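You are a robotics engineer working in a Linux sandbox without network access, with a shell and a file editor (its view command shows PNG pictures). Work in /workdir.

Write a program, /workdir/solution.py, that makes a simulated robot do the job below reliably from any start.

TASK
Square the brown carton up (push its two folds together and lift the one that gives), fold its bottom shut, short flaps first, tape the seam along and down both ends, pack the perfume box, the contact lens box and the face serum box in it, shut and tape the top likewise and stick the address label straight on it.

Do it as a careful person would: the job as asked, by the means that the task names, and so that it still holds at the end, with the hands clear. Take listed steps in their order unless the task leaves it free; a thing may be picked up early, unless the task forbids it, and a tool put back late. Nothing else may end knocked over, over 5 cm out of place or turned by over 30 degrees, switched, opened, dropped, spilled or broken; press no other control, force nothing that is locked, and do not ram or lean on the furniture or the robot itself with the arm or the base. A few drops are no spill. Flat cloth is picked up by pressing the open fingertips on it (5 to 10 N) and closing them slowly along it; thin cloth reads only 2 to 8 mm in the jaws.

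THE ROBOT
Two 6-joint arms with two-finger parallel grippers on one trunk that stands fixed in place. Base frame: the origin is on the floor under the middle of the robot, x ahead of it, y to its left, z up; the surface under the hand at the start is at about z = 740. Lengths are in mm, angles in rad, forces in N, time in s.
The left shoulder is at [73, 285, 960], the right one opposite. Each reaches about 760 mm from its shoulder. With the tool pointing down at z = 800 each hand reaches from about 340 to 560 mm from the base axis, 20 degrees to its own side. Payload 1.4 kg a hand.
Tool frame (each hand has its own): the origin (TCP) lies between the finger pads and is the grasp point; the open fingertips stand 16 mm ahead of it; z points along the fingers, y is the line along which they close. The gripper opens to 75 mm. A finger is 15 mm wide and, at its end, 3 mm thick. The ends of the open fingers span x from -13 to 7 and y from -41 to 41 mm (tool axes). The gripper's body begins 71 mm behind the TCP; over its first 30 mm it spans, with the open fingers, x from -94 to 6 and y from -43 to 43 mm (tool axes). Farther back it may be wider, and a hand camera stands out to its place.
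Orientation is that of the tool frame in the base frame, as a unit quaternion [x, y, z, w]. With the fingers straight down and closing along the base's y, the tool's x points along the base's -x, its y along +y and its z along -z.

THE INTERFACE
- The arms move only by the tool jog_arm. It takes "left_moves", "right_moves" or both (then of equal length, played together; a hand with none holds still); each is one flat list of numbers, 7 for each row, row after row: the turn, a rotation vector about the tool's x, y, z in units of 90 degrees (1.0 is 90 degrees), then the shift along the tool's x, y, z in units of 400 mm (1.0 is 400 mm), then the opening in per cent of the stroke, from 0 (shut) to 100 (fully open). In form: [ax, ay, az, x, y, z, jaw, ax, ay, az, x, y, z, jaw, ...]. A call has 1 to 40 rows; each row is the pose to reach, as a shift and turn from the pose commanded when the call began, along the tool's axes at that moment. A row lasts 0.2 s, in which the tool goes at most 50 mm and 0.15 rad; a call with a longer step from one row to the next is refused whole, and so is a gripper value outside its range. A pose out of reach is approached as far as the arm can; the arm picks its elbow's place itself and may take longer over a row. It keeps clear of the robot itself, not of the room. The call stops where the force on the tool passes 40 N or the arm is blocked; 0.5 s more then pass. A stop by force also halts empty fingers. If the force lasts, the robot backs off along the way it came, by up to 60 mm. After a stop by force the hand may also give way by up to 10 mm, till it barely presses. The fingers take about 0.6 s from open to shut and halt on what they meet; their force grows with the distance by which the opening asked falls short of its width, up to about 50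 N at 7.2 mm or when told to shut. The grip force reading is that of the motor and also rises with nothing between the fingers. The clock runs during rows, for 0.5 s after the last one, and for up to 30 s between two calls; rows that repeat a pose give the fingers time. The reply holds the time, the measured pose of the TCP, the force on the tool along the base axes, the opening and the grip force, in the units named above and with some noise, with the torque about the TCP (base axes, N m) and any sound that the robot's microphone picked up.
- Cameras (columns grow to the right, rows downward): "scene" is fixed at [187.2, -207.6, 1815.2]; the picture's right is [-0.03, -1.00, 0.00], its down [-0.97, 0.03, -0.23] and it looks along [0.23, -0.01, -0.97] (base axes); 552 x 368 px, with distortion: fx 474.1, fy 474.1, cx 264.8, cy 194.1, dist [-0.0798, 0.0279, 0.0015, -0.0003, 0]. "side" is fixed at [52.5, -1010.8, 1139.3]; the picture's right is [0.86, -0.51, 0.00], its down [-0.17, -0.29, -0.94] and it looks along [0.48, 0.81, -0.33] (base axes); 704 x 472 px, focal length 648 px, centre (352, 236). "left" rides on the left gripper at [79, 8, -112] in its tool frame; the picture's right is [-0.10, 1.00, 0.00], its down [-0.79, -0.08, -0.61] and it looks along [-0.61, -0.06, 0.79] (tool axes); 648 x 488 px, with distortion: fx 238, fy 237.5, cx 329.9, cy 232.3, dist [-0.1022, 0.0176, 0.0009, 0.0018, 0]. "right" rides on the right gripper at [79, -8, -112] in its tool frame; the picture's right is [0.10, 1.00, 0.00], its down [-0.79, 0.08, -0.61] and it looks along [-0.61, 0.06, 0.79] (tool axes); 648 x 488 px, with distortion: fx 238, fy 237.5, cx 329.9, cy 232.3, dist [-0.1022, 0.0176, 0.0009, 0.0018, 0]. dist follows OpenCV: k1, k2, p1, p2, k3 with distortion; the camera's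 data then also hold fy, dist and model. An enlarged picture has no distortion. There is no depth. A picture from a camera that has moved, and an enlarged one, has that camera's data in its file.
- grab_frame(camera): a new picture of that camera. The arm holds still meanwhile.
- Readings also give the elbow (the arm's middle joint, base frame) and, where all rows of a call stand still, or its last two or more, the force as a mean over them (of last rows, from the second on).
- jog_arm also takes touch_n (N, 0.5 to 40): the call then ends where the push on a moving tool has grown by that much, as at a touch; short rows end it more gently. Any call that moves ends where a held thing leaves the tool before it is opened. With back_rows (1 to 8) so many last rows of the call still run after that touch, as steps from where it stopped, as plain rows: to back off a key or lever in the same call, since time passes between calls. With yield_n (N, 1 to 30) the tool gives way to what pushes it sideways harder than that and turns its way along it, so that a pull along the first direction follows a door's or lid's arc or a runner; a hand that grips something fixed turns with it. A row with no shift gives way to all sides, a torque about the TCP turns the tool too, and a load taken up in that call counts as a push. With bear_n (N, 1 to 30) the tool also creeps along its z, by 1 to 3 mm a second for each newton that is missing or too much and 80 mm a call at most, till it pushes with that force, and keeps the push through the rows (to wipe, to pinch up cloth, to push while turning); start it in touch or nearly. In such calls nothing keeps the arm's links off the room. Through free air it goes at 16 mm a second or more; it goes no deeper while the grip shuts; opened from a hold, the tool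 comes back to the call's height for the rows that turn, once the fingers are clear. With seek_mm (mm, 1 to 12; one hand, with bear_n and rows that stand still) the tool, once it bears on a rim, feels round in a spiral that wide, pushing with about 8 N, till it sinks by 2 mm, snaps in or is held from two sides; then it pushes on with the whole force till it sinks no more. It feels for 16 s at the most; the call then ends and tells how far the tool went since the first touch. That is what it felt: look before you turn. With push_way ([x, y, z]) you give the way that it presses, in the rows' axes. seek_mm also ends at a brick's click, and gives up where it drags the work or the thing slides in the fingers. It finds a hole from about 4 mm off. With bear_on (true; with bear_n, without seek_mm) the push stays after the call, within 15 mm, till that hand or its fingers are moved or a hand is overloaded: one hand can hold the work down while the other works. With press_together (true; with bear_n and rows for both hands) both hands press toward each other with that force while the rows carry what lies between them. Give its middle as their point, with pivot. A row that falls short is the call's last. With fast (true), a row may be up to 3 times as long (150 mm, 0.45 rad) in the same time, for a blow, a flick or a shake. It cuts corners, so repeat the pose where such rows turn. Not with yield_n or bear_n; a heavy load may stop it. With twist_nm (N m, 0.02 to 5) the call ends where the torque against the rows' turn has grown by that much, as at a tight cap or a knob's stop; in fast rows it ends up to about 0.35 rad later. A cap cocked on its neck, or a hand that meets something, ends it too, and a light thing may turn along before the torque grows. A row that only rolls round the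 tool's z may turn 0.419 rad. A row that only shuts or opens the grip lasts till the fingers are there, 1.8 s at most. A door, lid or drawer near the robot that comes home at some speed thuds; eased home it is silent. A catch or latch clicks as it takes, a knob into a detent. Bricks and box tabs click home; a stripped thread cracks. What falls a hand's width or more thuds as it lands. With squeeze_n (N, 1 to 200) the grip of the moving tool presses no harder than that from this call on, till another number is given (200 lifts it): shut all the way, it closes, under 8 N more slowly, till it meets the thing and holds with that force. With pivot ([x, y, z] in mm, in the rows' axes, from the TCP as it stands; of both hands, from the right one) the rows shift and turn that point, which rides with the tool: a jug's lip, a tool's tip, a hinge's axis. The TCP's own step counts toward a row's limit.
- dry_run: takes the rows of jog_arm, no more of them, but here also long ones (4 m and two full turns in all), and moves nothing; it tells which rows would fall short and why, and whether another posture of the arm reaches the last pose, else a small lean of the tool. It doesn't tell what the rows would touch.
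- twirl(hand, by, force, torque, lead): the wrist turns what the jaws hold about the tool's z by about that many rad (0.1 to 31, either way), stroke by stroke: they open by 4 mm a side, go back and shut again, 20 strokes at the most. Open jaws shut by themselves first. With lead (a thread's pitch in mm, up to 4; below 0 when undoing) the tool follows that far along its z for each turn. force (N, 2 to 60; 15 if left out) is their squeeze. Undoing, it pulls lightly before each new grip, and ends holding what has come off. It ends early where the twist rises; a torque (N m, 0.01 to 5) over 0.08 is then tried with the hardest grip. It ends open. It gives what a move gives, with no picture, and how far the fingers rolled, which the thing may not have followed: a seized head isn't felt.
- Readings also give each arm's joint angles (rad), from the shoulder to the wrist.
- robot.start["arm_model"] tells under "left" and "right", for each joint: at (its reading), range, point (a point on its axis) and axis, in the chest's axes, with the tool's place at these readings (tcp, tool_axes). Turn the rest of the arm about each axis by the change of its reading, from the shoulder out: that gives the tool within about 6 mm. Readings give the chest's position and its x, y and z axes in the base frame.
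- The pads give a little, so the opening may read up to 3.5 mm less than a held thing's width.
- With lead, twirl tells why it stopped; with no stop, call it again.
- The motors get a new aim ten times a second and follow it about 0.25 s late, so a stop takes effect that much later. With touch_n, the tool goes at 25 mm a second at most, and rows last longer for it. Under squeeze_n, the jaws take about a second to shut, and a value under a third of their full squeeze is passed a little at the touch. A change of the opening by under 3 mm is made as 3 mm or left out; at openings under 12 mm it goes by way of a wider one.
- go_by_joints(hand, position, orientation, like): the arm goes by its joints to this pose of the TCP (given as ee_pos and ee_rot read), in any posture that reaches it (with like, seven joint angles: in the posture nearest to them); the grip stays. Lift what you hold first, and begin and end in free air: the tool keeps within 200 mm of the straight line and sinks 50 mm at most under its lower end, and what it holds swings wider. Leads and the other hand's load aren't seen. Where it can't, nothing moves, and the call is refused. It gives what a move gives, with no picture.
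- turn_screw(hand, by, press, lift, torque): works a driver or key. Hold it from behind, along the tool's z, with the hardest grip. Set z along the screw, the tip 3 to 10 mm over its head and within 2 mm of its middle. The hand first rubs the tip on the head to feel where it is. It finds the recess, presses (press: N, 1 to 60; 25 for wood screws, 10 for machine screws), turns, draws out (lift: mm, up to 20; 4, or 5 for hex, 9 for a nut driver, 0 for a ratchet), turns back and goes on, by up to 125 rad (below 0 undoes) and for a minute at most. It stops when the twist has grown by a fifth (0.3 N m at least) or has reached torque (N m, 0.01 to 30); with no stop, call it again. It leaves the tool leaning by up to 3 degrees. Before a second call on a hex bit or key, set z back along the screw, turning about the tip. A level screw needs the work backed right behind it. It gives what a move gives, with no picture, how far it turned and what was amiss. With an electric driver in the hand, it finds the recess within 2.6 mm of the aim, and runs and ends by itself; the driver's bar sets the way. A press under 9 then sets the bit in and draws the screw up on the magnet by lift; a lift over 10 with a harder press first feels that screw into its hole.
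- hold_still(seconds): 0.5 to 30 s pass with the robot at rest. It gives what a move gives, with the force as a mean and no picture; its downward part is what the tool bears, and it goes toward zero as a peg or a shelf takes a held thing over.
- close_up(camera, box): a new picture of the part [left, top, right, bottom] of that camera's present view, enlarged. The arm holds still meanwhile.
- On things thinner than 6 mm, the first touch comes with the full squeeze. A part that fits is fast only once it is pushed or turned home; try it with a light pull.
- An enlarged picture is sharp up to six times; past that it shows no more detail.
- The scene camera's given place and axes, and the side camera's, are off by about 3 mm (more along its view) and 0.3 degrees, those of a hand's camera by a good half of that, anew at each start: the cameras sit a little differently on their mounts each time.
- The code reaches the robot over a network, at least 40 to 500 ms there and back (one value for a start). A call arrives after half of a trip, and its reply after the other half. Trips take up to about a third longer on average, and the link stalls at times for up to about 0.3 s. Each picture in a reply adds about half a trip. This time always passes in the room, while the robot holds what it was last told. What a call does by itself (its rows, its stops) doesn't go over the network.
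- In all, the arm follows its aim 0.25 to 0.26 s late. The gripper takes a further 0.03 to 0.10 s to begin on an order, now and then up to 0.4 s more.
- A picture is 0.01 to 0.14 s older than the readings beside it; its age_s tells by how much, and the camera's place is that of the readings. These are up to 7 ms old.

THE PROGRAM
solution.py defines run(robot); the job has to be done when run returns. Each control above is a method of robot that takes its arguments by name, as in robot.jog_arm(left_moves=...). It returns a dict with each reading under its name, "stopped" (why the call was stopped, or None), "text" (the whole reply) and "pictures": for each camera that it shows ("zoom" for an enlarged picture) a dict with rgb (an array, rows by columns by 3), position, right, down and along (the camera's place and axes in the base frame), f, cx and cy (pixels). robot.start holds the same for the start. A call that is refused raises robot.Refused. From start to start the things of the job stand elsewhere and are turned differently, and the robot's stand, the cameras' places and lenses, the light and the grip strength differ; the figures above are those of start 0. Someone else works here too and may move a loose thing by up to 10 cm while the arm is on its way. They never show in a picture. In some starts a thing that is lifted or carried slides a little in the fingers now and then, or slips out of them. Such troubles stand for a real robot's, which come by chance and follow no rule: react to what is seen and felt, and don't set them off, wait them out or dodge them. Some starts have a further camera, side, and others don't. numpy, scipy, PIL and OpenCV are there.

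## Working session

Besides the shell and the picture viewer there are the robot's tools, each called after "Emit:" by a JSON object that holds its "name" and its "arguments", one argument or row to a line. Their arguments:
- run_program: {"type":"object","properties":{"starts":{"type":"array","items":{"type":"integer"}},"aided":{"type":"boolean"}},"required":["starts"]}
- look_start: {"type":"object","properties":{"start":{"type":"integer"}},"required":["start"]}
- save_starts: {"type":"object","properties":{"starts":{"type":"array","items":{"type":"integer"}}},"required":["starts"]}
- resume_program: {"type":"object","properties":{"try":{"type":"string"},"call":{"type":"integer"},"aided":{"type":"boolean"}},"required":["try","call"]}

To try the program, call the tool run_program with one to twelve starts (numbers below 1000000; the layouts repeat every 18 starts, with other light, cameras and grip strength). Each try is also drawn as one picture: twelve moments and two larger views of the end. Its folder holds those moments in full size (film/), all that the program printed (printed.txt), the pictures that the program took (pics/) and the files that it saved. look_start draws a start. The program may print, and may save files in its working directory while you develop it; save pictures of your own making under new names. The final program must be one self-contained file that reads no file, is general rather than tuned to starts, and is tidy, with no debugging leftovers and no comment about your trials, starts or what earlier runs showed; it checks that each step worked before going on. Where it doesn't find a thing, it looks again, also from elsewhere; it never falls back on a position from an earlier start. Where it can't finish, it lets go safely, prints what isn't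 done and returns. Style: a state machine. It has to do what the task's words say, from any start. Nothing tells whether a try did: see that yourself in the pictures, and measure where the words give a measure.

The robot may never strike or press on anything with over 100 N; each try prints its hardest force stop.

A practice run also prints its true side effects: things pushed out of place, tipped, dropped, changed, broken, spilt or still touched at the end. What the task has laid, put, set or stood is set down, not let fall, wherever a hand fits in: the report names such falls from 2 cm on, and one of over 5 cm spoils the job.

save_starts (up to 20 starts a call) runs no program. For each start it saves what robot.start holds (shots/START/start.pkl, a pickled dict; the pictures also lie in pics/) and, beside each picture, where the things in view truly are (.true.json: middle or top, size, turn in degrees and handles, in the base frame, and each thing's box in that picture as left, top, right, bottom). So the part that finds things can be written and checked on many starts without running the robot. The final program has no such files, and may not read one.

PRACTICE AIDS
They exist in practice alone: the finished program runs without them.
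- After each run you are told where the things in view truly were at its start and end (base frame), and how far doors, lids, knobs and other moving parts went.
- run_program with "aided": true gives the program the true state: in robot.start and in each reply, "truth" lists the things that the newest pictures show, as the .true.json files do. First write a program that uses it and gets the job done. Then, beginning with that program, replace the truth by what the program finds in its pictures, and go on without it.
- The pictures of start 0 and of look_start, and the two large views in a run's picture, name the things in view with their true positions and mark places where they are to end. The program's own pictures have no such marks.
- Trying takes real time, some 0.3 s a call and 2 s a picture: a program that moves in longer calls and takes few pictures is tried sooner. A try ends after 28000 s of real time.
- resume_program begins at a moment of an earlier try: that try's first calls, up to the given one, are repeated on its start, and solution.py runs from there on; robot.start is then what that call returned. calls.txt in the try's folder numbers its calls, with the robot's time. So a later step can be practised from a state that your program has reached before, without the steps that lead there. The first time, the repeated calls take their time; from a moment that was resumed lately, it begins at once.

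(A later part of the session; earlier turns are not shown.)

```bash
cd /workdir; cat dev/job.py
```

```text
# ---------------------------------------------------------------- the job

# Where the carton may stand for each kind of work, as (x, y, yaw), the likelier places first.
FLAT_PLACES = choices((380, 350, 410, 320, 440), (-183, -210, -155, -240, -125, -275), (8, 0, 16))
SHORT_PLACES = choices((380, 360, 400, 340, 420, 320), (-140, -120, -160, -100, -185), (-8, -13, -3, 4))
LONG_PLACES = choices((380, 400, 360, 420, 340), (-200, -170, -230, -260, -290), (-8, -2, -13, 5))
TAPING_PLACES = choices((385, 365, 405, 345, 425, 445, 325, 465), (-140, -170, -110, -200, -80, -235), (43, 48, 38))
LYING_PLACES = choices((420, 395, 445, 370, 470, 345), (-140, -110, -175, -210, -80, -245), (0, 12, -12, -25))
PACKING_PLACES = choices((370, 350, 390, 330, 410, 310), (-80, -55, -110, -30), (-30, -38, -22, -46))
LABEL_PLACES = choices((380, 350, 410, 320), (-150, -260, 20, -300), (28, 15, 5, 42, -10))
LOOKOUTS = ((LEFT, (380, 170)), (RIGHT, (420, -450)), (RIGHT, (400, -180)), (LEFT, (400, -20)))
WORK_LEFT, GUN_LEFT, TRIES = 90.0, -475.0, 5


def best(candidates, spare, enough=2.0):
    """The first candidate with enough room, else the one with most, and that room. The demand eases as the search goes on."""
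    top = None, -np.inf
    for n, candidate in enumerate(candidates):
        value = spare(candidate)
        if value > top[1]:
            top = candidate, value
        if top[1] >= enough - min(0.08 * n, 4):
            break
    return top


def least(*spares):
    """The least of some rooms, which are worked out only as long as there is hope."""
    value = np.inf
    for spare in spares:
        value = min(value, spare())
        if value < -8:
            break
    return value


def near(K):
    """Places round the one that the carton has."""
    return choices(K.middle[0] + vec(0, -20, 20, -40, 40), K.middle[1] + vec(0, 30, -30, 60), K.yaw + vec(0, -10, 10, -20))


class Job:
    """The state machine. Each state looks at the work, does one step if that is needed, and returns the next state."""

    def __init__(self, robot):
        self.robot, self.arms = robot, Arms(robot)
        self.eyes = Eyes(robot, self.arms)
        self.K = self.G = self.L = self.edges = None
        self.beyond = [block(900, -210, 0, (500, 540, 400))]
        self.uncalibrated, self.goods, self.inside, self.taped, self.gun_places = list(HANDS), {}, [], [], []
        self.grip = self.good_held = self.label_held = None
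        self.labelled, self.tidied, self.counts = False, False, Counter()

    def run(self):
        state = self.find_flat
        while state:
            try:
                state = state()
            except (Trouble, self.robot.Refused) as trouble:
                state = self.recover(state, trouble)
        print(f"Not done: {self.undone()}." if self.undone() else "The carton is packed, taped and labelled.")

    def attempt(self, what, tries=TRIES):
        self.counts[what] += 1
        if self.counts[what] > tries:
            raise Spent(f"I didn't manage to {what}")

    # -------- knowing where things are

    def around(self, *but):
        """What hands and carton keep clear of."""
        if self.edges is None:
            return self.beyond + [block(500, 0, 0, (700, 1600, 80))]
        things = dict(self.goods, gun=gun_box(self.G), feeder=feeder_box(self.L), label=(self.L, vec(*LABEL_HALF, 3)))
        return self.beyond + [box for name, box in things.items() if name not in but]

    def everything(self, *but):
        return self.around(*but) + (self.K.panels() if self.K else [])

    def park(self):
        """Takes both hands out of the scene camera's way, the one with the shorter way first if it can."""
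        arms, away = self.arms, [h for h in HANDS if apart(self.arms.aim(h), PARK[h])[0] > 30]
        away.sort(key=lambda h: apart(arms.aim(h), PARK[h])[0])
        for hand in away[:-1]:
            with suppress(Trouble):
                arms.travel(hand, PARK[hand], self.everything(), guarded=False)
                away.remove(hand)
        for hand in away[::-1]:
            arms.travel(hand, PARK[hand], self.everything(), guarded=False)
        for hand in HANDS:
            arms.regain(hand)

    def views(self):
        """Pictures to search in: the scene camera's, then the hand cameras' from several places."""
        self.park()
        yield self.eyes.look("scene")
        for hand, (x, y) in LOOKOUTS:
            with suppress(Trouble):
                self.eyes.go_looking(hand, vec(x, y, TABLE), -Z, (330, 280), self.everything())
                view = self.eyes.look(hand)
                self.park()
                yield view

    def find(self, what, guess):
        for view in self.views():
            found = guess(view)
            if found is not None:
                return found
        raise Trouble(f"I can't find the {what}")

    def see_flat(self):
        C = self.find("flat carton", guess_flat)
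        C, share = fit_flat(self.eyes.zoom(apply(C, (75, 0, 10)), 190), C)
        if share < 0.4:
            raise Trouble("the flat carton's edges aren't clear")
        self.K = opened(C)
        note("flat", C[:2, 3], self.K.yaw, share)

    def see_gun(self):
        G = self.find("tape gun", guess_gun)
        fitted, share = fit_gun(self.eyes.zoom(apply(G, (0, 0, 30)), 160), G)
        self.G = fitted if share > 0.3 else G

    def see_label(self):
        L = self.find("address label", guess_label)
        fitted, share = fit_fed_label(self.eyes.zoom(L[:3, 3], 90), L)
        self.L = fitted if share > 0.4 else L

    def see_good(self, name):
        box = self.find(name, lambda view: guess_good(view, name))
        fitted, share = fit_good(self.eyes.zoom(box[0][:3, 3], 90), name, box)
        self.goods[name] = fitted if share > 0.4 else box

    def see(self, skew=0, flaps=0):
        """Finds the opened carton again; its skew and its upper flaps may be off by about so many degrees."""
        self.park()
        K = self.K
        for wide in (False, False, True, False, True):
            sight = self.eyes.sight(K.middle + 30 * Z)
            before, starts = K, rough_cartons(sight, self.K) if wide else [K]
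            fits = [fit_carton(sight, M, (15, 15, 6, skew, *(flaps * (M.flaps[M.upper] < 80 * DEG) * (not M.lying)))) for M in starts]
            K = max(fits, key=lambda fit: fit[1])[0]
            note("seen", describe(K), sight.agreement(K))
            if sight.agreement(K) > 0.7 and apart(K.T, before.T)[0] < 40:
                self.K = K
                return sight
        raise Trouble("I can't make out how the carton stands")

    def guard(self):
        if displaced(self.eyes.sight(self.K.middle + 30 * Z), self.K):
            raise Trouble("the carton has been moved")

    # -------- choosing and reaching places

    def stands(self, K):
        """Whether the carton is well on the table and clear of the other things."""
        overhang = 60 if K.lying else 25 if K.upper == LID or abs(K.yaw) > 30 else -8
        front = min(T[0, 3] - np.abs(T[0, :3]) @ half for T, half in K.panels())
        return front + overhang > self.edges[0] and carton_room(K, self.around()) > 10

    def place(self, K, places, *spares, enough=2.0):
        """The carton at the place that has most room by all these measures, and that room."""
        candidates = (N for N in (K.moved(*place) for place in places) if self.stands(N))
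        N, room = best(candidates, lambda N: least(*[partial(spare, N) for spare in spares]), enough)
        note("place", N and describe(N), room)
        if N is None:
            raise Trouble("no room for the carton")
        return N, room

    def bring(self, places, spare):
        """Moves the standing carton to one of the places, unless it has room enough where it is."""
        arms, boxes = self.arms, self.around()
        if spare(self.K) >= 0:
            return
        by_flap = not self.inside and self.K.flaps[self.K.upper][self.K.facing(-self.K.far)] < 20 * DEG
        way_spare, move = (flap_spare, carry_by_flap) if by_flap else (carry_spare, carry)
        goal, room = self.place(self.K, places, spare, lambda N: way_spare(arms, N, N, boxes))
        for _ in range(4):
            if spare(self.K) >= min(room, 0) - 2:
                return
            K = self.K
            stages = [K.moved(*(K.middle + s * (goal.middle - K.middle))[:2], K.yaw + t * (goal.yaw - K.yaw))
                      for s, t in ((1, 1), (1, 0.5), (0.5, 0.5), (1, 0), (0, 0.5))]
            N, _ = best(stages, lambda N: way_spare(arms, K, N, boxes), 0)
            move(arms, K, N, boxes)
            self.K = N
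            self.see(10 * (not self.taped), 8)
        raise Trouble("the carton didn't get to its place")

    def stand(self, places, spare):
        """Stands the lying carton up: at one of the places if a hand can take it there, else about where it lies."""
        arms, K, boxes = self.arms, self.K, self.around()
        reach = partial(flap_spare, arms, K, boxes=boxes)
        N, _ = self.place(tumbled(K), places, reach, spare)
        if reach(N) < -2:
            N, _ = self.place(tumbled(K), near(K), reach)
        carry_by_flap(arms, K, N, boxes)
        self.K = N
        self.see(10 * (not self.taped), 10)

    def ready_gun(self):
        """Turns the gun so that it can be taken for taping, and moves it out of the carton's way."""
        arms = self.arms
        for _ in range(3):
            G, boxes = self.G, self.everything("gun")
            if gun_spare(arms, G, boxes) >= 0 and G[1, 3] < GUN_LEFT + 15:
                return
            moves = choices((0, -25, -50, 25, -80), (0, -25, -50, 30, 60, 100), (0, 10, 18, 26, 34, 42, 50))
            goals = [slid(G, (dx, min(0, GUN_LEFT - G[1, 3]) + dy, turn * DEG + 1e-9)) for dx, dy, turn in moves]
            goal, room = best((M for M in goals if M[0, 3] > self.edges[0] + 80), lambda M: least(
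                lambda: gun_spare(arms, M, boxes) - 4,
                lambda: min(clearance(carried(inv(blend(G, M, s)), GUN_BALLS), boxes) for s in (0.5, 1)) - 6,
                lambda: shove_posture(arms, G, M, boxes).spare - 2))
            note("gun goal", difference(G, goal)[2] / DEG, goal[:2, 3] - G[:2, 3], room)
            self.shove(goal)
        raise Trouble("the tape gun didn't come to lie well")

    def shove(self, goal):
        self.gun_places.append(shove_gun(self.arms, self.eyes, self.G, goal, self.everything("gun")))
        self.G = goal
        self.see_gun()

    def put_aside(self, name):
        """Moves a box to a free spot left of the work, where the hand can take it again."""
        arms, (B, half), boxes = self.arms, self.goods[name], self.everything(name)
        self.park()
        view = self.eyes.look("scene")
        bare, along = bare_table(view), np.linspace(-1, 1, 5) * half[0]
        spots = choices((170, 215, 260, 305, 350), (330, 280, 385, 235, 440, 495), (0, 30, -30, 60, 90, -60))
        spots = [block(x, y, (yaw + end) * DEG + 1e-9, 2 * half)[0] for y, x, yaw in spots for end in (0, 180)]

        def spare(S):
            ground = face(S, -half[0] - 8, half[0] + 8, -half[1] - 8, half[1] + 8, -half[2])
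            if ground[:, 1].min() < WORK_LEFT + 20 or np.prod(shows(view, bare, ground)) < 0.9:
                return -np.inf
            return least(lambda: clearance(carried(inv(S), np.array([(x, 0, 0, half[1]) for x in along])), boxes) - 24,
                         lambda: good_posture(arms, [S], half, boxes).spare - 4,
                         lambda: good_posture(arms, [B, S], half, boxes, ANY_GRIP).spare - 1)

        S, room = best(spots, spare)
        if S is None:
            raise Trouble(f"no free spot for the {name}")
        note("aside", name, S[:2, 3], room)
        self.take(name, good_posture(arms, [B, S], half, boxes, ANY_GRIP))
        self.goods[name] = S, half
        self.set_down()

    def take(self, name, posture):
        at = need(posture, f"take the {name}")
        self.good_held = name, at
        self.goods[name] = pick(self.arms, self.eyes, name, self.goods[name], at, self.everything(name))

    def set_down(self):
        name, at = self.good_held
        set_aside(self.arms, at, *self.goods[name], self.everything(name))
        self.good_held = None

    # -------- the states

    def find_flat(self):
        self.attempt("find the carton")
        self.see_flat()
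        far = max(T[0, 3] + np.abs(T[0, :3]) @ half for T, half in self.K.panels())
        self.beyond = [block(max(far + 10, 600) + 250, -210, 0, (500, 540, 400))]
        return self.calibrate

    def calibrate(self):
        """Finds each arm's offsets from its camera's pictures of the flat carton."""
        if not self.uncalibrated:
            return self.survey
        arms, eyes, hand = self.arms, self.eyes, self.uncalibrated[0]
        self.attempt(f"calibrate the {hand} arm", 4)
        C, sights, arms.fix[hand] = flat_frame(self.K), [], np.zeros(9)
        for T in eyes.viewpoints(hand, apply(C, (75, 0, 10)), self.around()):
            with suppress(Trouble):
                arms.travel(hand, T, self.around())
                view = eyes.look(hand)
                seen, share, normal = fit_camera(view, C)
                if share > 0.3:
                    sights.append((view.raw, seen, normal))
                    misfits = eyes.calibrate(hand, sights)
        self.see_flat()
        far, turn = apart(C, flat_frame(self.K))
        note("calibrated", hand, len(sights), sights and misfits, far)
        if far < 3 and turn < DEG and len(sights) >= 4 and np.sort(misfits)[3] < 8:
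            self.uncalibrated.remove(hand)
        return self.calibrate

    def survey(self):
        self.attempt("find all things")
        self.see_gun()
        self.see_label()
        for name in GOODS:
            self.see_good(name)
        self.edges = table_edges(self.eyes.look("scene"))
        self.arms.guard = self.guard
        return self.clear_table

    def clear_table(self):
        """Moves the boxes and the gun out of the carton's way."""
        for name, (B, half) in self.goods.items():
            if B[1, 3] - np.abs(B[1, :3]) @ half < WORK_LEFT:
                self.attempt(f"move the {name} aside")
                self.put_aside(name)
                self.see_good(name)
                return self.clear_table
        self.ready_gun()
        return self.lay_ready

    def lay_ready(self):
        """Slides the flat carton to where it can be squared and stood up."""
        self.see_flat()
        arms, K, boxes = self.arms, self.K, self.around()

        def standing_spare(N):
            squared = opened(flat_frame(N), 85)
            return flap_spare(arms, squared, tumbled(squared), boxes)

        spares = lambda N: squaring_spare(arms, N, boxes), standing_spare
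        here = least(*[partial(spare, K) for spare in spares])
        if here >= 0 or self.counts["slide the carton"] >= 2 and here >= -4:
            return self.square
        self.attempt("slide the carton")
        N, _ = self.place(K, FLAT_PLACES, *spares, lambda N: sliding_spare(arms, K, N, boxes) + 5, enough=7)
        slide(arms, K, N, boxes)
        self.K = N
        return self.lay_ready

    def square(self):
        self.attempt("square the carton")
        Squarer(self.arms, self.K, self.around()).square()
        self.K = opened(flat_frame(self.K), 85)
        self.see(skew=20)
        return self.stand_up

    def stand_up(self):
        if not self.K.lying:
            return self.fold_shorts
        self.attempt("stand the carton up")
        self.stand(SHORT_PLACES, lambda N: shorts_spare(self.arms, N, self.around()))
        return self.stand_up

    def fold_shorts(self):
        arms, boxes = self.arms, self.around()
        for hand in (RIGHT, LEFT):
            K = self.K
            if K.flaps[K.upper][K.facing(SIDE[hand] * K.left)] < 60 * DEG:
                self.attempt(f"fold the {hand} short flap of the {END_NAMES[K.upper]}", 4)
                self.bring(SHORT_PLACES, lambda N: shorts_spare(arms, N, boxes) + 3)
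                fold_shorts(arms, self.K, hand, boxes)
                self.K.skew = np.pi / 2
                self.see(6 * (not self.taped), 10)
                return self.fold_shorts
        return self.fold_longs

    def fold_longs(self):
        arms, boxes = self.arms, self.around()
        for side, name in ((-1, "near"), (1, "far")):
            K = self.K
            if K.flaps[K.upper][K.facing(side * K.far)] < HALF_SHUT * DEG:
                self.attempt(f"fold the {name} long flap of the {END_NAMES[K.upper]}", 4)
                self.bring(LONG_PLACES, lambda N: longs_spare(arms, N, boxes))
                fold_long(arms, self.K, self.K.facing(side * self.K.far), boxes)
                self.see(4 * (not self.taped), 10)
                return self.fold_longs
        return self.tape

    def tape(self):
        arms, end = self.arms, self.K.upper
        self.attempt(f"tape the {END_NAMES[end]}", 6)
        self.K.flaps[end][::2] = np.minimum(self.K.flaps[end][::2], (GABLE + 10) * DEG)
        self.bring(TAPING_PLACES, lambda N: taping_spare(arms, N, self.around("gun")))
        self.ready_gun()
        self.grip = TAPING_GRIP
        self.G, self.grip = take_gun(arms, self.eyes, self.G, self.everything("gun"))
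        self.gun_places.append(self.G)
        far, turn = apart(self.grip, TAPING_GRIP)
        if far > 9 or turn > 10 * DEG:
            raise Trouble("the tape gun has slid in the fingers")
        self.K.skew = np.pi / 2
        taper = Taper(arms, self.eyes, self.K, self.grip, self.around("gun"))
        try:
            taper.lay()
        finally:
            self.grip = taper.grip
        self.return_gun()
        return self.check_tape

    def return_gun(self):
        put_gun(self.arms, self.eyes, self.G, self.grip, self.everything("gun"))
        self.grip = None

    def check_tape(self):
        self.attempt("see the tape", 12)
        view = self.see().view
        arms, K = self.arms, self.K
        shares = [seam_taped(view, K)]
        for hand in HANDS:
            with suppress(Trouble):
                shares.append(tail_taped(arms, self.eyes, K, hand, self.everything()))
        note("tape", *shares)
        if min(shares) < 0.5:
            print(f"The tape on the {END_NAMES[K.upper]} isn't whole; I lay another strip.")
            return self.tape
        self.taped.append(K.upper)
        return self.turn_over if K.upper == BOTTOM else self.peel_label

    def turn_over(self):
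        """Lays the carton on a long wall, and stands it on its bottom by a lid flap."""
        arms, K, boxes = self.arms, self.K, self.around()
        if K.upper == LID and not K.lying:
            return self.pack
        self.attempt("turn the carton over", 7)
        if K.lying:
            self.stand(PACKING_PLACES, lambda N: packing_spare(arms, N, boxes))
        else:
            N, room = self.place(tumbled(K), LYING_PLACES + near(K), lambda N: carry_spare(arms, K, N, boxes),
                                 lambda N: flap_spare(arms, N, tumbled(N), boxes))
            carry(arms, K, N, boxes)
            self.K = N
            self.see()
        return self.turn_over

    def pack(self):
        arms = self.arms
        name = next((name for name in GOODS if name not in self.inside), None)
        if name is None:
            self.see(flaps=8)
            return self.fold_shorts
        self.attempt(f"pack the {name}")
        self.bring(PACKING_PLACES, lambda N: packing_spare(arms, N, self.around()))
        self.see_good(name)
        B, half = self.goods[name]
        posture = good_posture(arms, [B], half, self.everything(name))
        if posture.spare < 2:
            self.put_aside(name)
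            return self.pack
        self.take(name, posture)
        put_in(arms, self.K, self.goods[name][1], LANES[len(self.inside)], self.around(name))
        self.good_held = None
        self.look_inside()
        return self.pack

    def look_inside(self):
        """Notes the boxes that the left hand's camera sees in the carton."""
        self.arms.grip(LEFT, 48, squeeze_n=200)
        self.arms.travel(LEFT, in_carton(self.K, MIDDLE_LANE, OVER_CARTON), self.everything(), keep=10, guarded=False)
        for name in packed(self.eyes.look(LEFT), self.K):
            if name not in self.inside:
                self.inside.append(name)
                del self.goods[name]
        note("inside", self.inside)

    def peel_label(self):
        arms = self.arms
        self.attempt("peel the label off")
        self.see_label()
        L, boxes = self.L, self.around("feeder", "label")

        def spare(hand, N):
            return labelling_spare(arms, L, N, hand, boxes)

        self.bring(LABEL_PLACES, lambda N: best(HANDS, lambda hand: spare(hand, N))[1])
        hand, _ = best(HANDS, lambda hand: spare(hand, self.K), 0)
        at = need(label_posture(arms, L, self.K, hand, boxes), "take the label")
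        peel(arms, self.eyes, hand, at, L, self.everything("label"))
        self.label_held = hand, at
        return self.stick_label

    def stick_label(self):
        self.attempt("stick the label on", 3)
        hand, at = self.label_held
        lay_label(self.arms, hand, at, self.K, self.around("label"))
        self.label_held = None
        self.see()
        slant = label_slant(self.eyes.zoom(self.K.middle + HALF[1] * Z, 120), self.K, hand)
        note("slant", slant)
        if slant is None:
            return self.peel_label
        self.labelled = slant < 8
        return self.tidy

    def tidy(self):
        """Puts the gun back as it lay, and takes the hands away."""
        self.attempt("put the tape gun back")
        self.see_gun()
        far, turn = apart(self.G, self.gun_places[0])
        if far > 20 or turn > 12 * DEG:
            self.shove(self.gun_places[0])
            return self.tidy
        self.park()
        self.tidied = True
        return None

    # -------- trouble

    def let_go(self):
        """Puts down what the hands hold, but for the label, and draws them back."""
        arms = self.arms
        if self.grip is not None and arms.load[RIGHT] is not None:
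            arms.back_off(LEFT)
            arms.back_off(RIGHT, Z)
            self.return_gun()
        if self.good_held and arms.load[LEFT] is not None and arms.gap(LEFT) > 15:
            self.set_down()
        self.grip = self.good_held = None
        for hand in HANDS:
            if not self.label_held or self.label_held[0] != hand:
                arms.load[hand] = None
                if arms.gap(hand) > 0.6:
                    arms.grip(hand, max(arms.gap(hand) + 12, 30), squeeze_n=200)
                with suppress(Trouble):
                    arms.back_off(hand)
        self.park()

    def recover(self, state, trouble):
        """Lets go, looks at everything anew, and tells which state to go on with."""
        print(f"{state.__name__}: {trouble}")
        note("TROUBLE", state.__name__, trouble)
        for _ in range(3):
            with suppress(Trouble, self.robot.Refused):
                self.let_go()
                if isinstance(trouble, Spent) or self.counts["trouble"] > 20:
                    break
                self.counts["trouble"] += 1
                return self.look_anew(state)
        return None

    def look_anew(self, state):
        if self.edges is None:
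            return self.find_flat
        if state in (self.clear_table, self.lay_ready, self.square):
            state = self.clear_table
            self.see_flat()
        else:
            self.see(8 * (not self.taped), 25)
        if state == self.pack:
            with suppress(Trouble):
                self.look_inside()
        self.see_gun()
        for name in list(self.goods):
            self.see_good(name)
        return state

    def undone(self):
        steps = [("taping the bottom", BOTTOM in self.taped), *[(f"packing the {name}", name in self.inside) for name in GOODS],
                 ("taping the top", LID in self.taped), ("the label", self.labelled), ("putting the tape gun back", self.tidied)]
        return ", ".join(step for step, done in steps if not done)


def run(robot):
    Job(robot).run()
```

```bash
cd /workdir; cat dev/pack.py dev/turn.py
```

```text
# ---------------------------------------------------------------- the goods

FLOOR, OFF_MIDDLE, PACKING_PITCH = TABLE + 2 * BOARD, 30.0, 20.0
OVER_CARTON = TABLE + 225
# Grips on a box, as (pitch, distance from its middle, end toward the camera, roll).
PACKING_GRIP = [(PACKING_PITCH, OFF_MIDDLE, end, 0) for end in (1, -1)]
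ANY_GRIP = choices((10, 20, -5, -20), (0, OFF_MIDDLE, -OFF_MIDDLE), (1, -1), (0, 12, -12))
# For each box in turn: where it goes in across the carton, and where the fingers then begin to sweep it aside.
LANES, MIDDLE_LANE = ((12, -16), (-12, 20), (5, None)), 5.0


def over(axis, point, pitch, roll=0.0):
    """The tool over a point, its camera toward a level axis and its top leaning away from that by pitch."""
    return pose(rot(axis, roll * DEG + 1e-9) @ rot(np.cross(Z, axis), -pitch * DEG + 1e-9) @ frame(-Z, axis), point)


def grip_height(half):
    return max(2 * half[2] - 8, 22)


def good_posture(arms, places, half, boxes, grips=PACKING_GRIP):
    """The left hand's grip on a box that lies at each of these places in turn; at(place, height)."""

    def at(option, B, up=0):
        pitch, off, end, roll = option
        point = B[:3, 3] + (grip_height(half) - half[2] + up) * Z
        return over(end * B[:3, 0], point + off * end * B[:3, 0], pitch, roll)

    return choose(arms, LEFT, at, grips,
                  lambda at: [(at(B, up), boxes, []) for B in places for up in (0, 70)], 2 * half[1] + 22, 8)


def pick(arms, eyes, name, box, at, boxes):
    """Lifts a box. Returns it as it lay."""
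    arms.grip(LEFT, min(2 * box[1][1] + 24, STROKE), squeeze_n=200)
    arms.travel(LEFT, at(box[0], 70), boxes + [box], keep=15, guarded=False)
    (B, half), share = fit_good(eyes.look(LEFT), name, box)
    note("good", name, B[:2, 3] - box[0][:2, 3], half, share)
    if share < 0.4 or apart(B, box[0])[0] > 20:
        raise Trouble(f"the {name} isn't where it was")
    arms.move(LEFT, at(B, 40), at(B), speed=70)
    arms.settle({LEFT: at(B)}, tries=1)
    arms.grip(LEFT, 0, squeeze_n=8)
    note("gripped", arms.gap(LEFT))
    if abs(arms.gap(LEFT) - 2 * half[1] + 1) > 6:
        raise Trouble(f"the fingers missed the {name}")
    arms.load[LEFT] = carried(inv(B) @ at(B), np.array([(x, 0, 0, 23) for x in np.linspace(-1, 1, 4) * (half[0] - 18)]))
    if arms.move(LEFT, at(B, 70), speed=80):
        raise Trouble(f"the {name} left the hand")
    return B, half


def let_go(arms, opening):
    arms.grip(LEFT, opening, squeeze_n=200)
    arms.load[LEFT] = None


def set_aside(arms, at, B, half, boxes):
    """Sets the held box down on the table at B."""
    arms.travel(LEFT, at(B, 70), boxes, keep=15, guarded=False)
    arms.settle({LEFT: at(B, 70)}, tries=1)
    arms.shift(LEFT, -70 * Z, speed=50)
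    let_go(arms, 2 * half[1] + 20)
    arms.shift(LEFT, 70 * Z, speed=80)


def in_carton(K, across, z):
    """The left hand in the open carton, so far beyond its middle."""
    point = vec(*K.middle[:2], z) + across * K.far - (OFF_MIDDLE + 3) * K.left
    return over(-K.left, point, PACKING_PITCH, 10 + 0.38 * across)


def packing_spare(arms, K, boxes):
    sides = K.without(*[(BOTTOM, i) for i in range(4)])
    steps = [(in_carton(K, across, z), boxes, sides) for across in (12, -12) for z in (OVER_CARTON, 860, FLOOR + 24)]
    return score(arms, LEFT, steps, 46, None, 20, -np.inf) - 2


def put_in(arms, K, half, lane, boxes):
    """Sets the held box down in the carton, and sweeps it to a long wall unless it is the last."""
    across, beside = lane
    height = FLOOR + grip_height(half)
    arms.travel(LEFT, in_carton(K, across, OVER_CARTON), boxes + K.panels(), keep=10)
    arms.settle({LEFT: in_carton(K, across, OVER_CARTON)}, tries=1)
    trim = arms.aim(LEFT) @ inv(in_carton(K, across, OVER_CARTON))

    def go(*stops, **options):
        return arms.move(LEFT, *[trim @ in_carton(K, *stop) for stop in stops], **options)

    for up in (48, 38, 28, 18, 9, 0):
        if go((across, height + up), speed=70) or arms.miss(LEFT, in_carton(K, across, height + up))[2] > 5:
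            break
    note("in", arms.miss(LEFT, in_carton(K, across, height)), arms.gap(LEFT))
    let_go(arms, 2 * half[1] + 9)
    if beside is not None:
        go((across, FLOOR + 58), speed=60)
        arms.grip(LEFT, 0)
        go((beside, FLOOR + 58), (beside, FLOOR + 26), speed=50)
        go((MIDDLE_LANE, FLOOR + 26), speed=30, jaws={LEFT: 40})
        arms.grip(LEFT, 56)
        arms.grip(LEFT, 48)
    go((MIDDLE_LANE, OVER_CARTON), speed=100)


def packed(view, K):
    """The goods that a picture shows in the carton, where the walls' light makes them browner."""
    inside = face(pose(frame(Z, K.left), K.middle), -95, 95, -70, 70, -15)
    shaded = {name: 0.7 * vec(*colour) + 0.3 * vec(*BROWN_BOARD, 0) for name, (colour, _) in GOODS.items()}
    return [name for name in GOODS if shows(view, view.mask(GOODS[name][0]) | view.mask(shaded[name]), inside)[0] > 0.03]

# ---------------------------------------------------------------- carrying the carton between the fingertips

TIP_CORNERS = np.array([(x, y, 16) for x in (-8, 5) for y in (-3, 3)], float)
CLAMP = 14.0


def on_end_wall(hand, point, yaw, lean, way, gap=0):
    """Shut fingertips at the hand's end of the carton, on the axis through a point."""
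    far, left = rot(Z, yaw * DEG + 1e-9).T[:2]
    own = SIDE[hand] * left
    away = own * np.cos(way * DEG) - far * np.sin(way * DEG)
    R = leaning(away, lean, np.cross(Z, away) * SIDE[hand])
    corner = TIP_CORNERS[np.argmax(TIP_CORNERS @ R.T @ (1e-3 * R[:, 0] - own))]
    return placed(R, point + own * (HALF[0] + gap), corner)


def clamping(arms, hand, T, yaw, force):
    return arms.exerting(hand, T, (TIP, -force * SIDE[hand] * rot(Z, yaw * DEG + 1e-9)[:, 1]))


def tumbled(K):
    """The carton with its near side turned up."""
    return K.set_down(turned(K.T, K.left, np.pi / 2, K.middle))


def carry_way(K, N):
    """The carton's states on the way from K to N, and the point in it that the fingertips' axis goes through.

    To lay the carton down, that axis is near one long wall: the carton's own weight tips it while it is lifted,
    and it comes down on the arc round its lid's lower edge.
    """
    stations = [K.moved(*(K.middle + s * (N.middle - K.middle))[:2], K.yaw + s * (N.yaw - K.yaw)) for s in (0, 0.5, 1)]
    if K.lying == N.lying:
        return [K, *[M.copy(shifted(M.T, 20 * Z)) for M in stations], N], K.T[:3, :3].T @ (28 * Z)
    hub = K.T[:3, :3].T @ (-38 * K.far - 6 * Z)
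    edge = N.middle - (WALL_HALF[0] + FLAP) * N.far - HALF[2] * Z
    landing = [N.copy(turned(N.T, N.left, 1e-9 - a * DEG, edge)) for a in (30, 20, 10, 0)]
    first, last = apply(K.T, hub) + 15 * K.far, apply(landing[0].T, hub) + 8 * Z
    first[2] = last[2]
    hanging = [K.copy(placed(rot(M.left, tilt * DEG) @ M.T[:3, :3], first + s * (last - first), hub))
               for M, s, tilt in zip(stations, (0, 0.5, 1), (55, 80, 80))]
    return [K, *hanging, *landing], hub


def carry_posture(arms, K, N, hand, boxes):
    """at(station, gap) for carrying the carton from K to N."""
    way, hub = carry_way(K, N)

    def at(option, n, gap=0):
        return on_end_wall(hand, apply(way[n].T, hub), way[n].yaw, *option, gap)

    def steps(at):
        return ([(at(n, 22), boxes + way[n].panels(), []) for n in (0, -1)]
                + [(at(n), boxes, way[n].panels()) for n in (0, 2, -1)]
                + [(clamping(arms, hand, at(n), way[n].yaw, CLAMP), [], []) for n in (1, 3)])

    return choose(arms, hand, at, choices((42, 48, 36, 55, 62), (15, 0, 30, 45, -15)), steps, 0, 8)


def carry_spare(arms, K, N, boxes):
    room = min(carton_room(M, boxes) for M in carry_way(K, N)[0][1:])
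    return min(room - 3, *(carry_posture(arms, K, N, h, boxes).spare - 2 for h in HANDS))


def carry(arms, K, N, boxes):
    """Lifts the carton between the two hands and sets it down as N."""
    way, _ = carry_way(K, N)
    at = {h: need(carry_posture(arms, K, N, h, boxes), "carry the carton") for h in HANDS}

    def go(stations, force, speed, gap=0):
        arms.follow({h: [clamping(arms, h, at[h](n, gap), way[n].yaw, force) for n in stations] for h in HANDS}, speed, 0.4)
        note("carry", stations, force, *[arms.miss(h, at[h](stations[-1], gap)) @ rot(Z, way[stations[-1]].yaw * DEG + 1e-9) for h in HANDS])

    for hand in HANDS:
        arms.grip(hand, 0, squeeze_n=200)
        arms.travel(hand, at[hand](0, 22), boxes + K.panels(), keep=12)
    go([0], 0, 40)
    go([0], CLAMP, 30)
    go([1], CLAMP, 30)
    go([2, 3], CLAMP, 70)
    go(range(4, len(way)), CLAMP, 40)
    go([-1], 0, 40)
    go([-1], 0, 50, 22)

# ---------------------------------------------------------------- standing the open carton up by a flap

HOOK_BEND = 22.0


def flap_way(K, N, pitch):
    """The carton's states, as (carton, bend of the pinched flap): tipped on its far edge by a finger, then carried."""
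    if K.lying:
        end = -int(np.sign(K.T[:3, 1] @ K.far))
        crease, _, way, out = K.flap(-end, K.facing(-Z))
        edge = apply(K.T, crease + FLAP * way * (abs(way[1]) > 0.5) + BOARD / 2 * out)
        tilt = max(pitch - HOOK_BEND, 1)
        hooked = [(K.copy(turned(K.T, K.left, a * DEG + 1e-9, edge)), a - pitch) for a in (0, tilt / 2, tilt)]
    else:
        hooked, tilt = [(K, 0)] * 3, 90
    way = []
    for s in (0.02, 0.12, 0.25, 0.4, 0.55, 0.7, 0.85, 1):
        M = K.set_down(blend(hooked[-1][0].T, N.T, s))
        way.append((M.copy(shifted(M.T, 9 * Z)), min(0, tilt + s * (90 - tilt) - pitch)))
    return hooked + way + [(N, 0)]


def flap_room(way, boxes):
    """The carton's room on such a way, less what it may stray from it once it has left its place."""
    late = [M for M, _ in way[6:11]]
    late += [A.copy(blend(A.T, B.T, 0.5)) for A, B in zip(late, late[1:]) if way[0][0].lying]
    return min(*(carton_room(M, boxes) - 3 for M, _ in way[2:6]), *(carton_room(M, boxes) - (16 if way[0][0].lying else 6) for M in late))


def flap_posture(arms, K, N, hand, boxes):
    """A pinch on a long flap that takes the carton from K to N; at(station, back)."""
    end, i = N.upper, N.facing(N.far if K.lying else -N.far)
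    ways = {pitch: flap_way(K, N, pitch) for pitch in ((30, 40, 50) if K.lying else (0,))}
    rooms = {pitch: flap_room(way, boxes) for pitch, way in ways.items()}
    pitches = [pitch for pitch in ways if rooms[pitch] >= min(0, max(rooms.values()))]

    def at(option, n, back=0):
        pitch, lean, aside, flip = option
        M, bend = ways[pitch][n]
        angle = K.flaps[end][i] + (bend * DEG if n > 2 else 0)
        crease, along, way, out = M.flap(end, i, angle)
        rim = crease + way * FLAP
        _, _, way, out = M.flap(end, i, K.flaps[end][i] + bend * DEG)
        own = along * np.sign(M.T[:3, :3] @ along @ K.left) * SIDE[hand]
        z = -way * np.cos(lean * DEG) - own * np.sin(lean * DEG)
        under = (20, 28, 28)[n] if n < 3 and K.lying else 0
        return M.T @ placed(frame(z, flip * own), rim + way * (back - 28) + own * aside + out * under)

    def steps(at):
        stations = [(0, 55)] + [(n, 0) for n in (0, 2, 4, 6, 8, 10, 11)] + [(11, 45)]
        return [(at(n, back), boxes, ways[at.args[0][0]][n][0].without((end, i))) for n, back in stations]

    if rooms[pitches[0]] < -10:
        return Posture(rooms[pitches[0]], None)
    found = choose(arms, hand, at, choices(pitches, (35, 45, 25, 55), (40, 55, 20), (1, -1)), steps, 50, 10)
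    return Posture(min(found.spare, rooms[found.at.args[0][0]] + 4), found.at)


def flap_spare(arms, K, N, boxes):
    return max(flap_posture(arms, K, N, h, boxes).spare for h in HANDS) - 2


def carry_by_flap(arms, K, N, boxes):
    """Takes the open carton by a long flap and stands it down as N."""
    postures = {h: flap_posture(arms, K, N, h, boxes) for h in HANDS}
    hand = max(HANDS, key=lambda h: postures[h].spare)
    at = need(postures[hand], "take the carton by a flap")
    note("by flap", hand, at.args[0], postures[hand].spare)
    arms.grip(hand, 60, squeeze_n=200)
    arms.travel(hand, at(0, 55), boxes + K.panels(), keep=10)
    arms.move(hand, at(0), at(1), at(2), speed=50)
    arms.grip(hand, 0, squeeze_n=30)
    if not 0.6 < arms.gap(hand) < 6:
        raise Trouble(f"the {hand} hand didn't get hold of the flap")
    if arms.move(hand, *[at(n) for n in range(3, 11)], speed=70, spin=0.4):
        raise Trouble("the carton left the hand or met something")
    note("carried", arms.miss(hand))
    back = np.zeros(3)
    if arms.miss(hand)[2] > 15:
        back = -35 * N.far
        arms.move(hand, shifted(at(10), 70 * Z), shifted(at(10), 70 * Z + back), shifted(at(10), back), speed=50)
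    arms.move(hand, shifted(at(11), back), speed=25)
    note("down", arms.miss(hand), arms.force(hand))
    arms.grip(hand, 40, squeeze_n=200)
    arms.move(hand, shifted(at(11, 45), back), speed=60)
```

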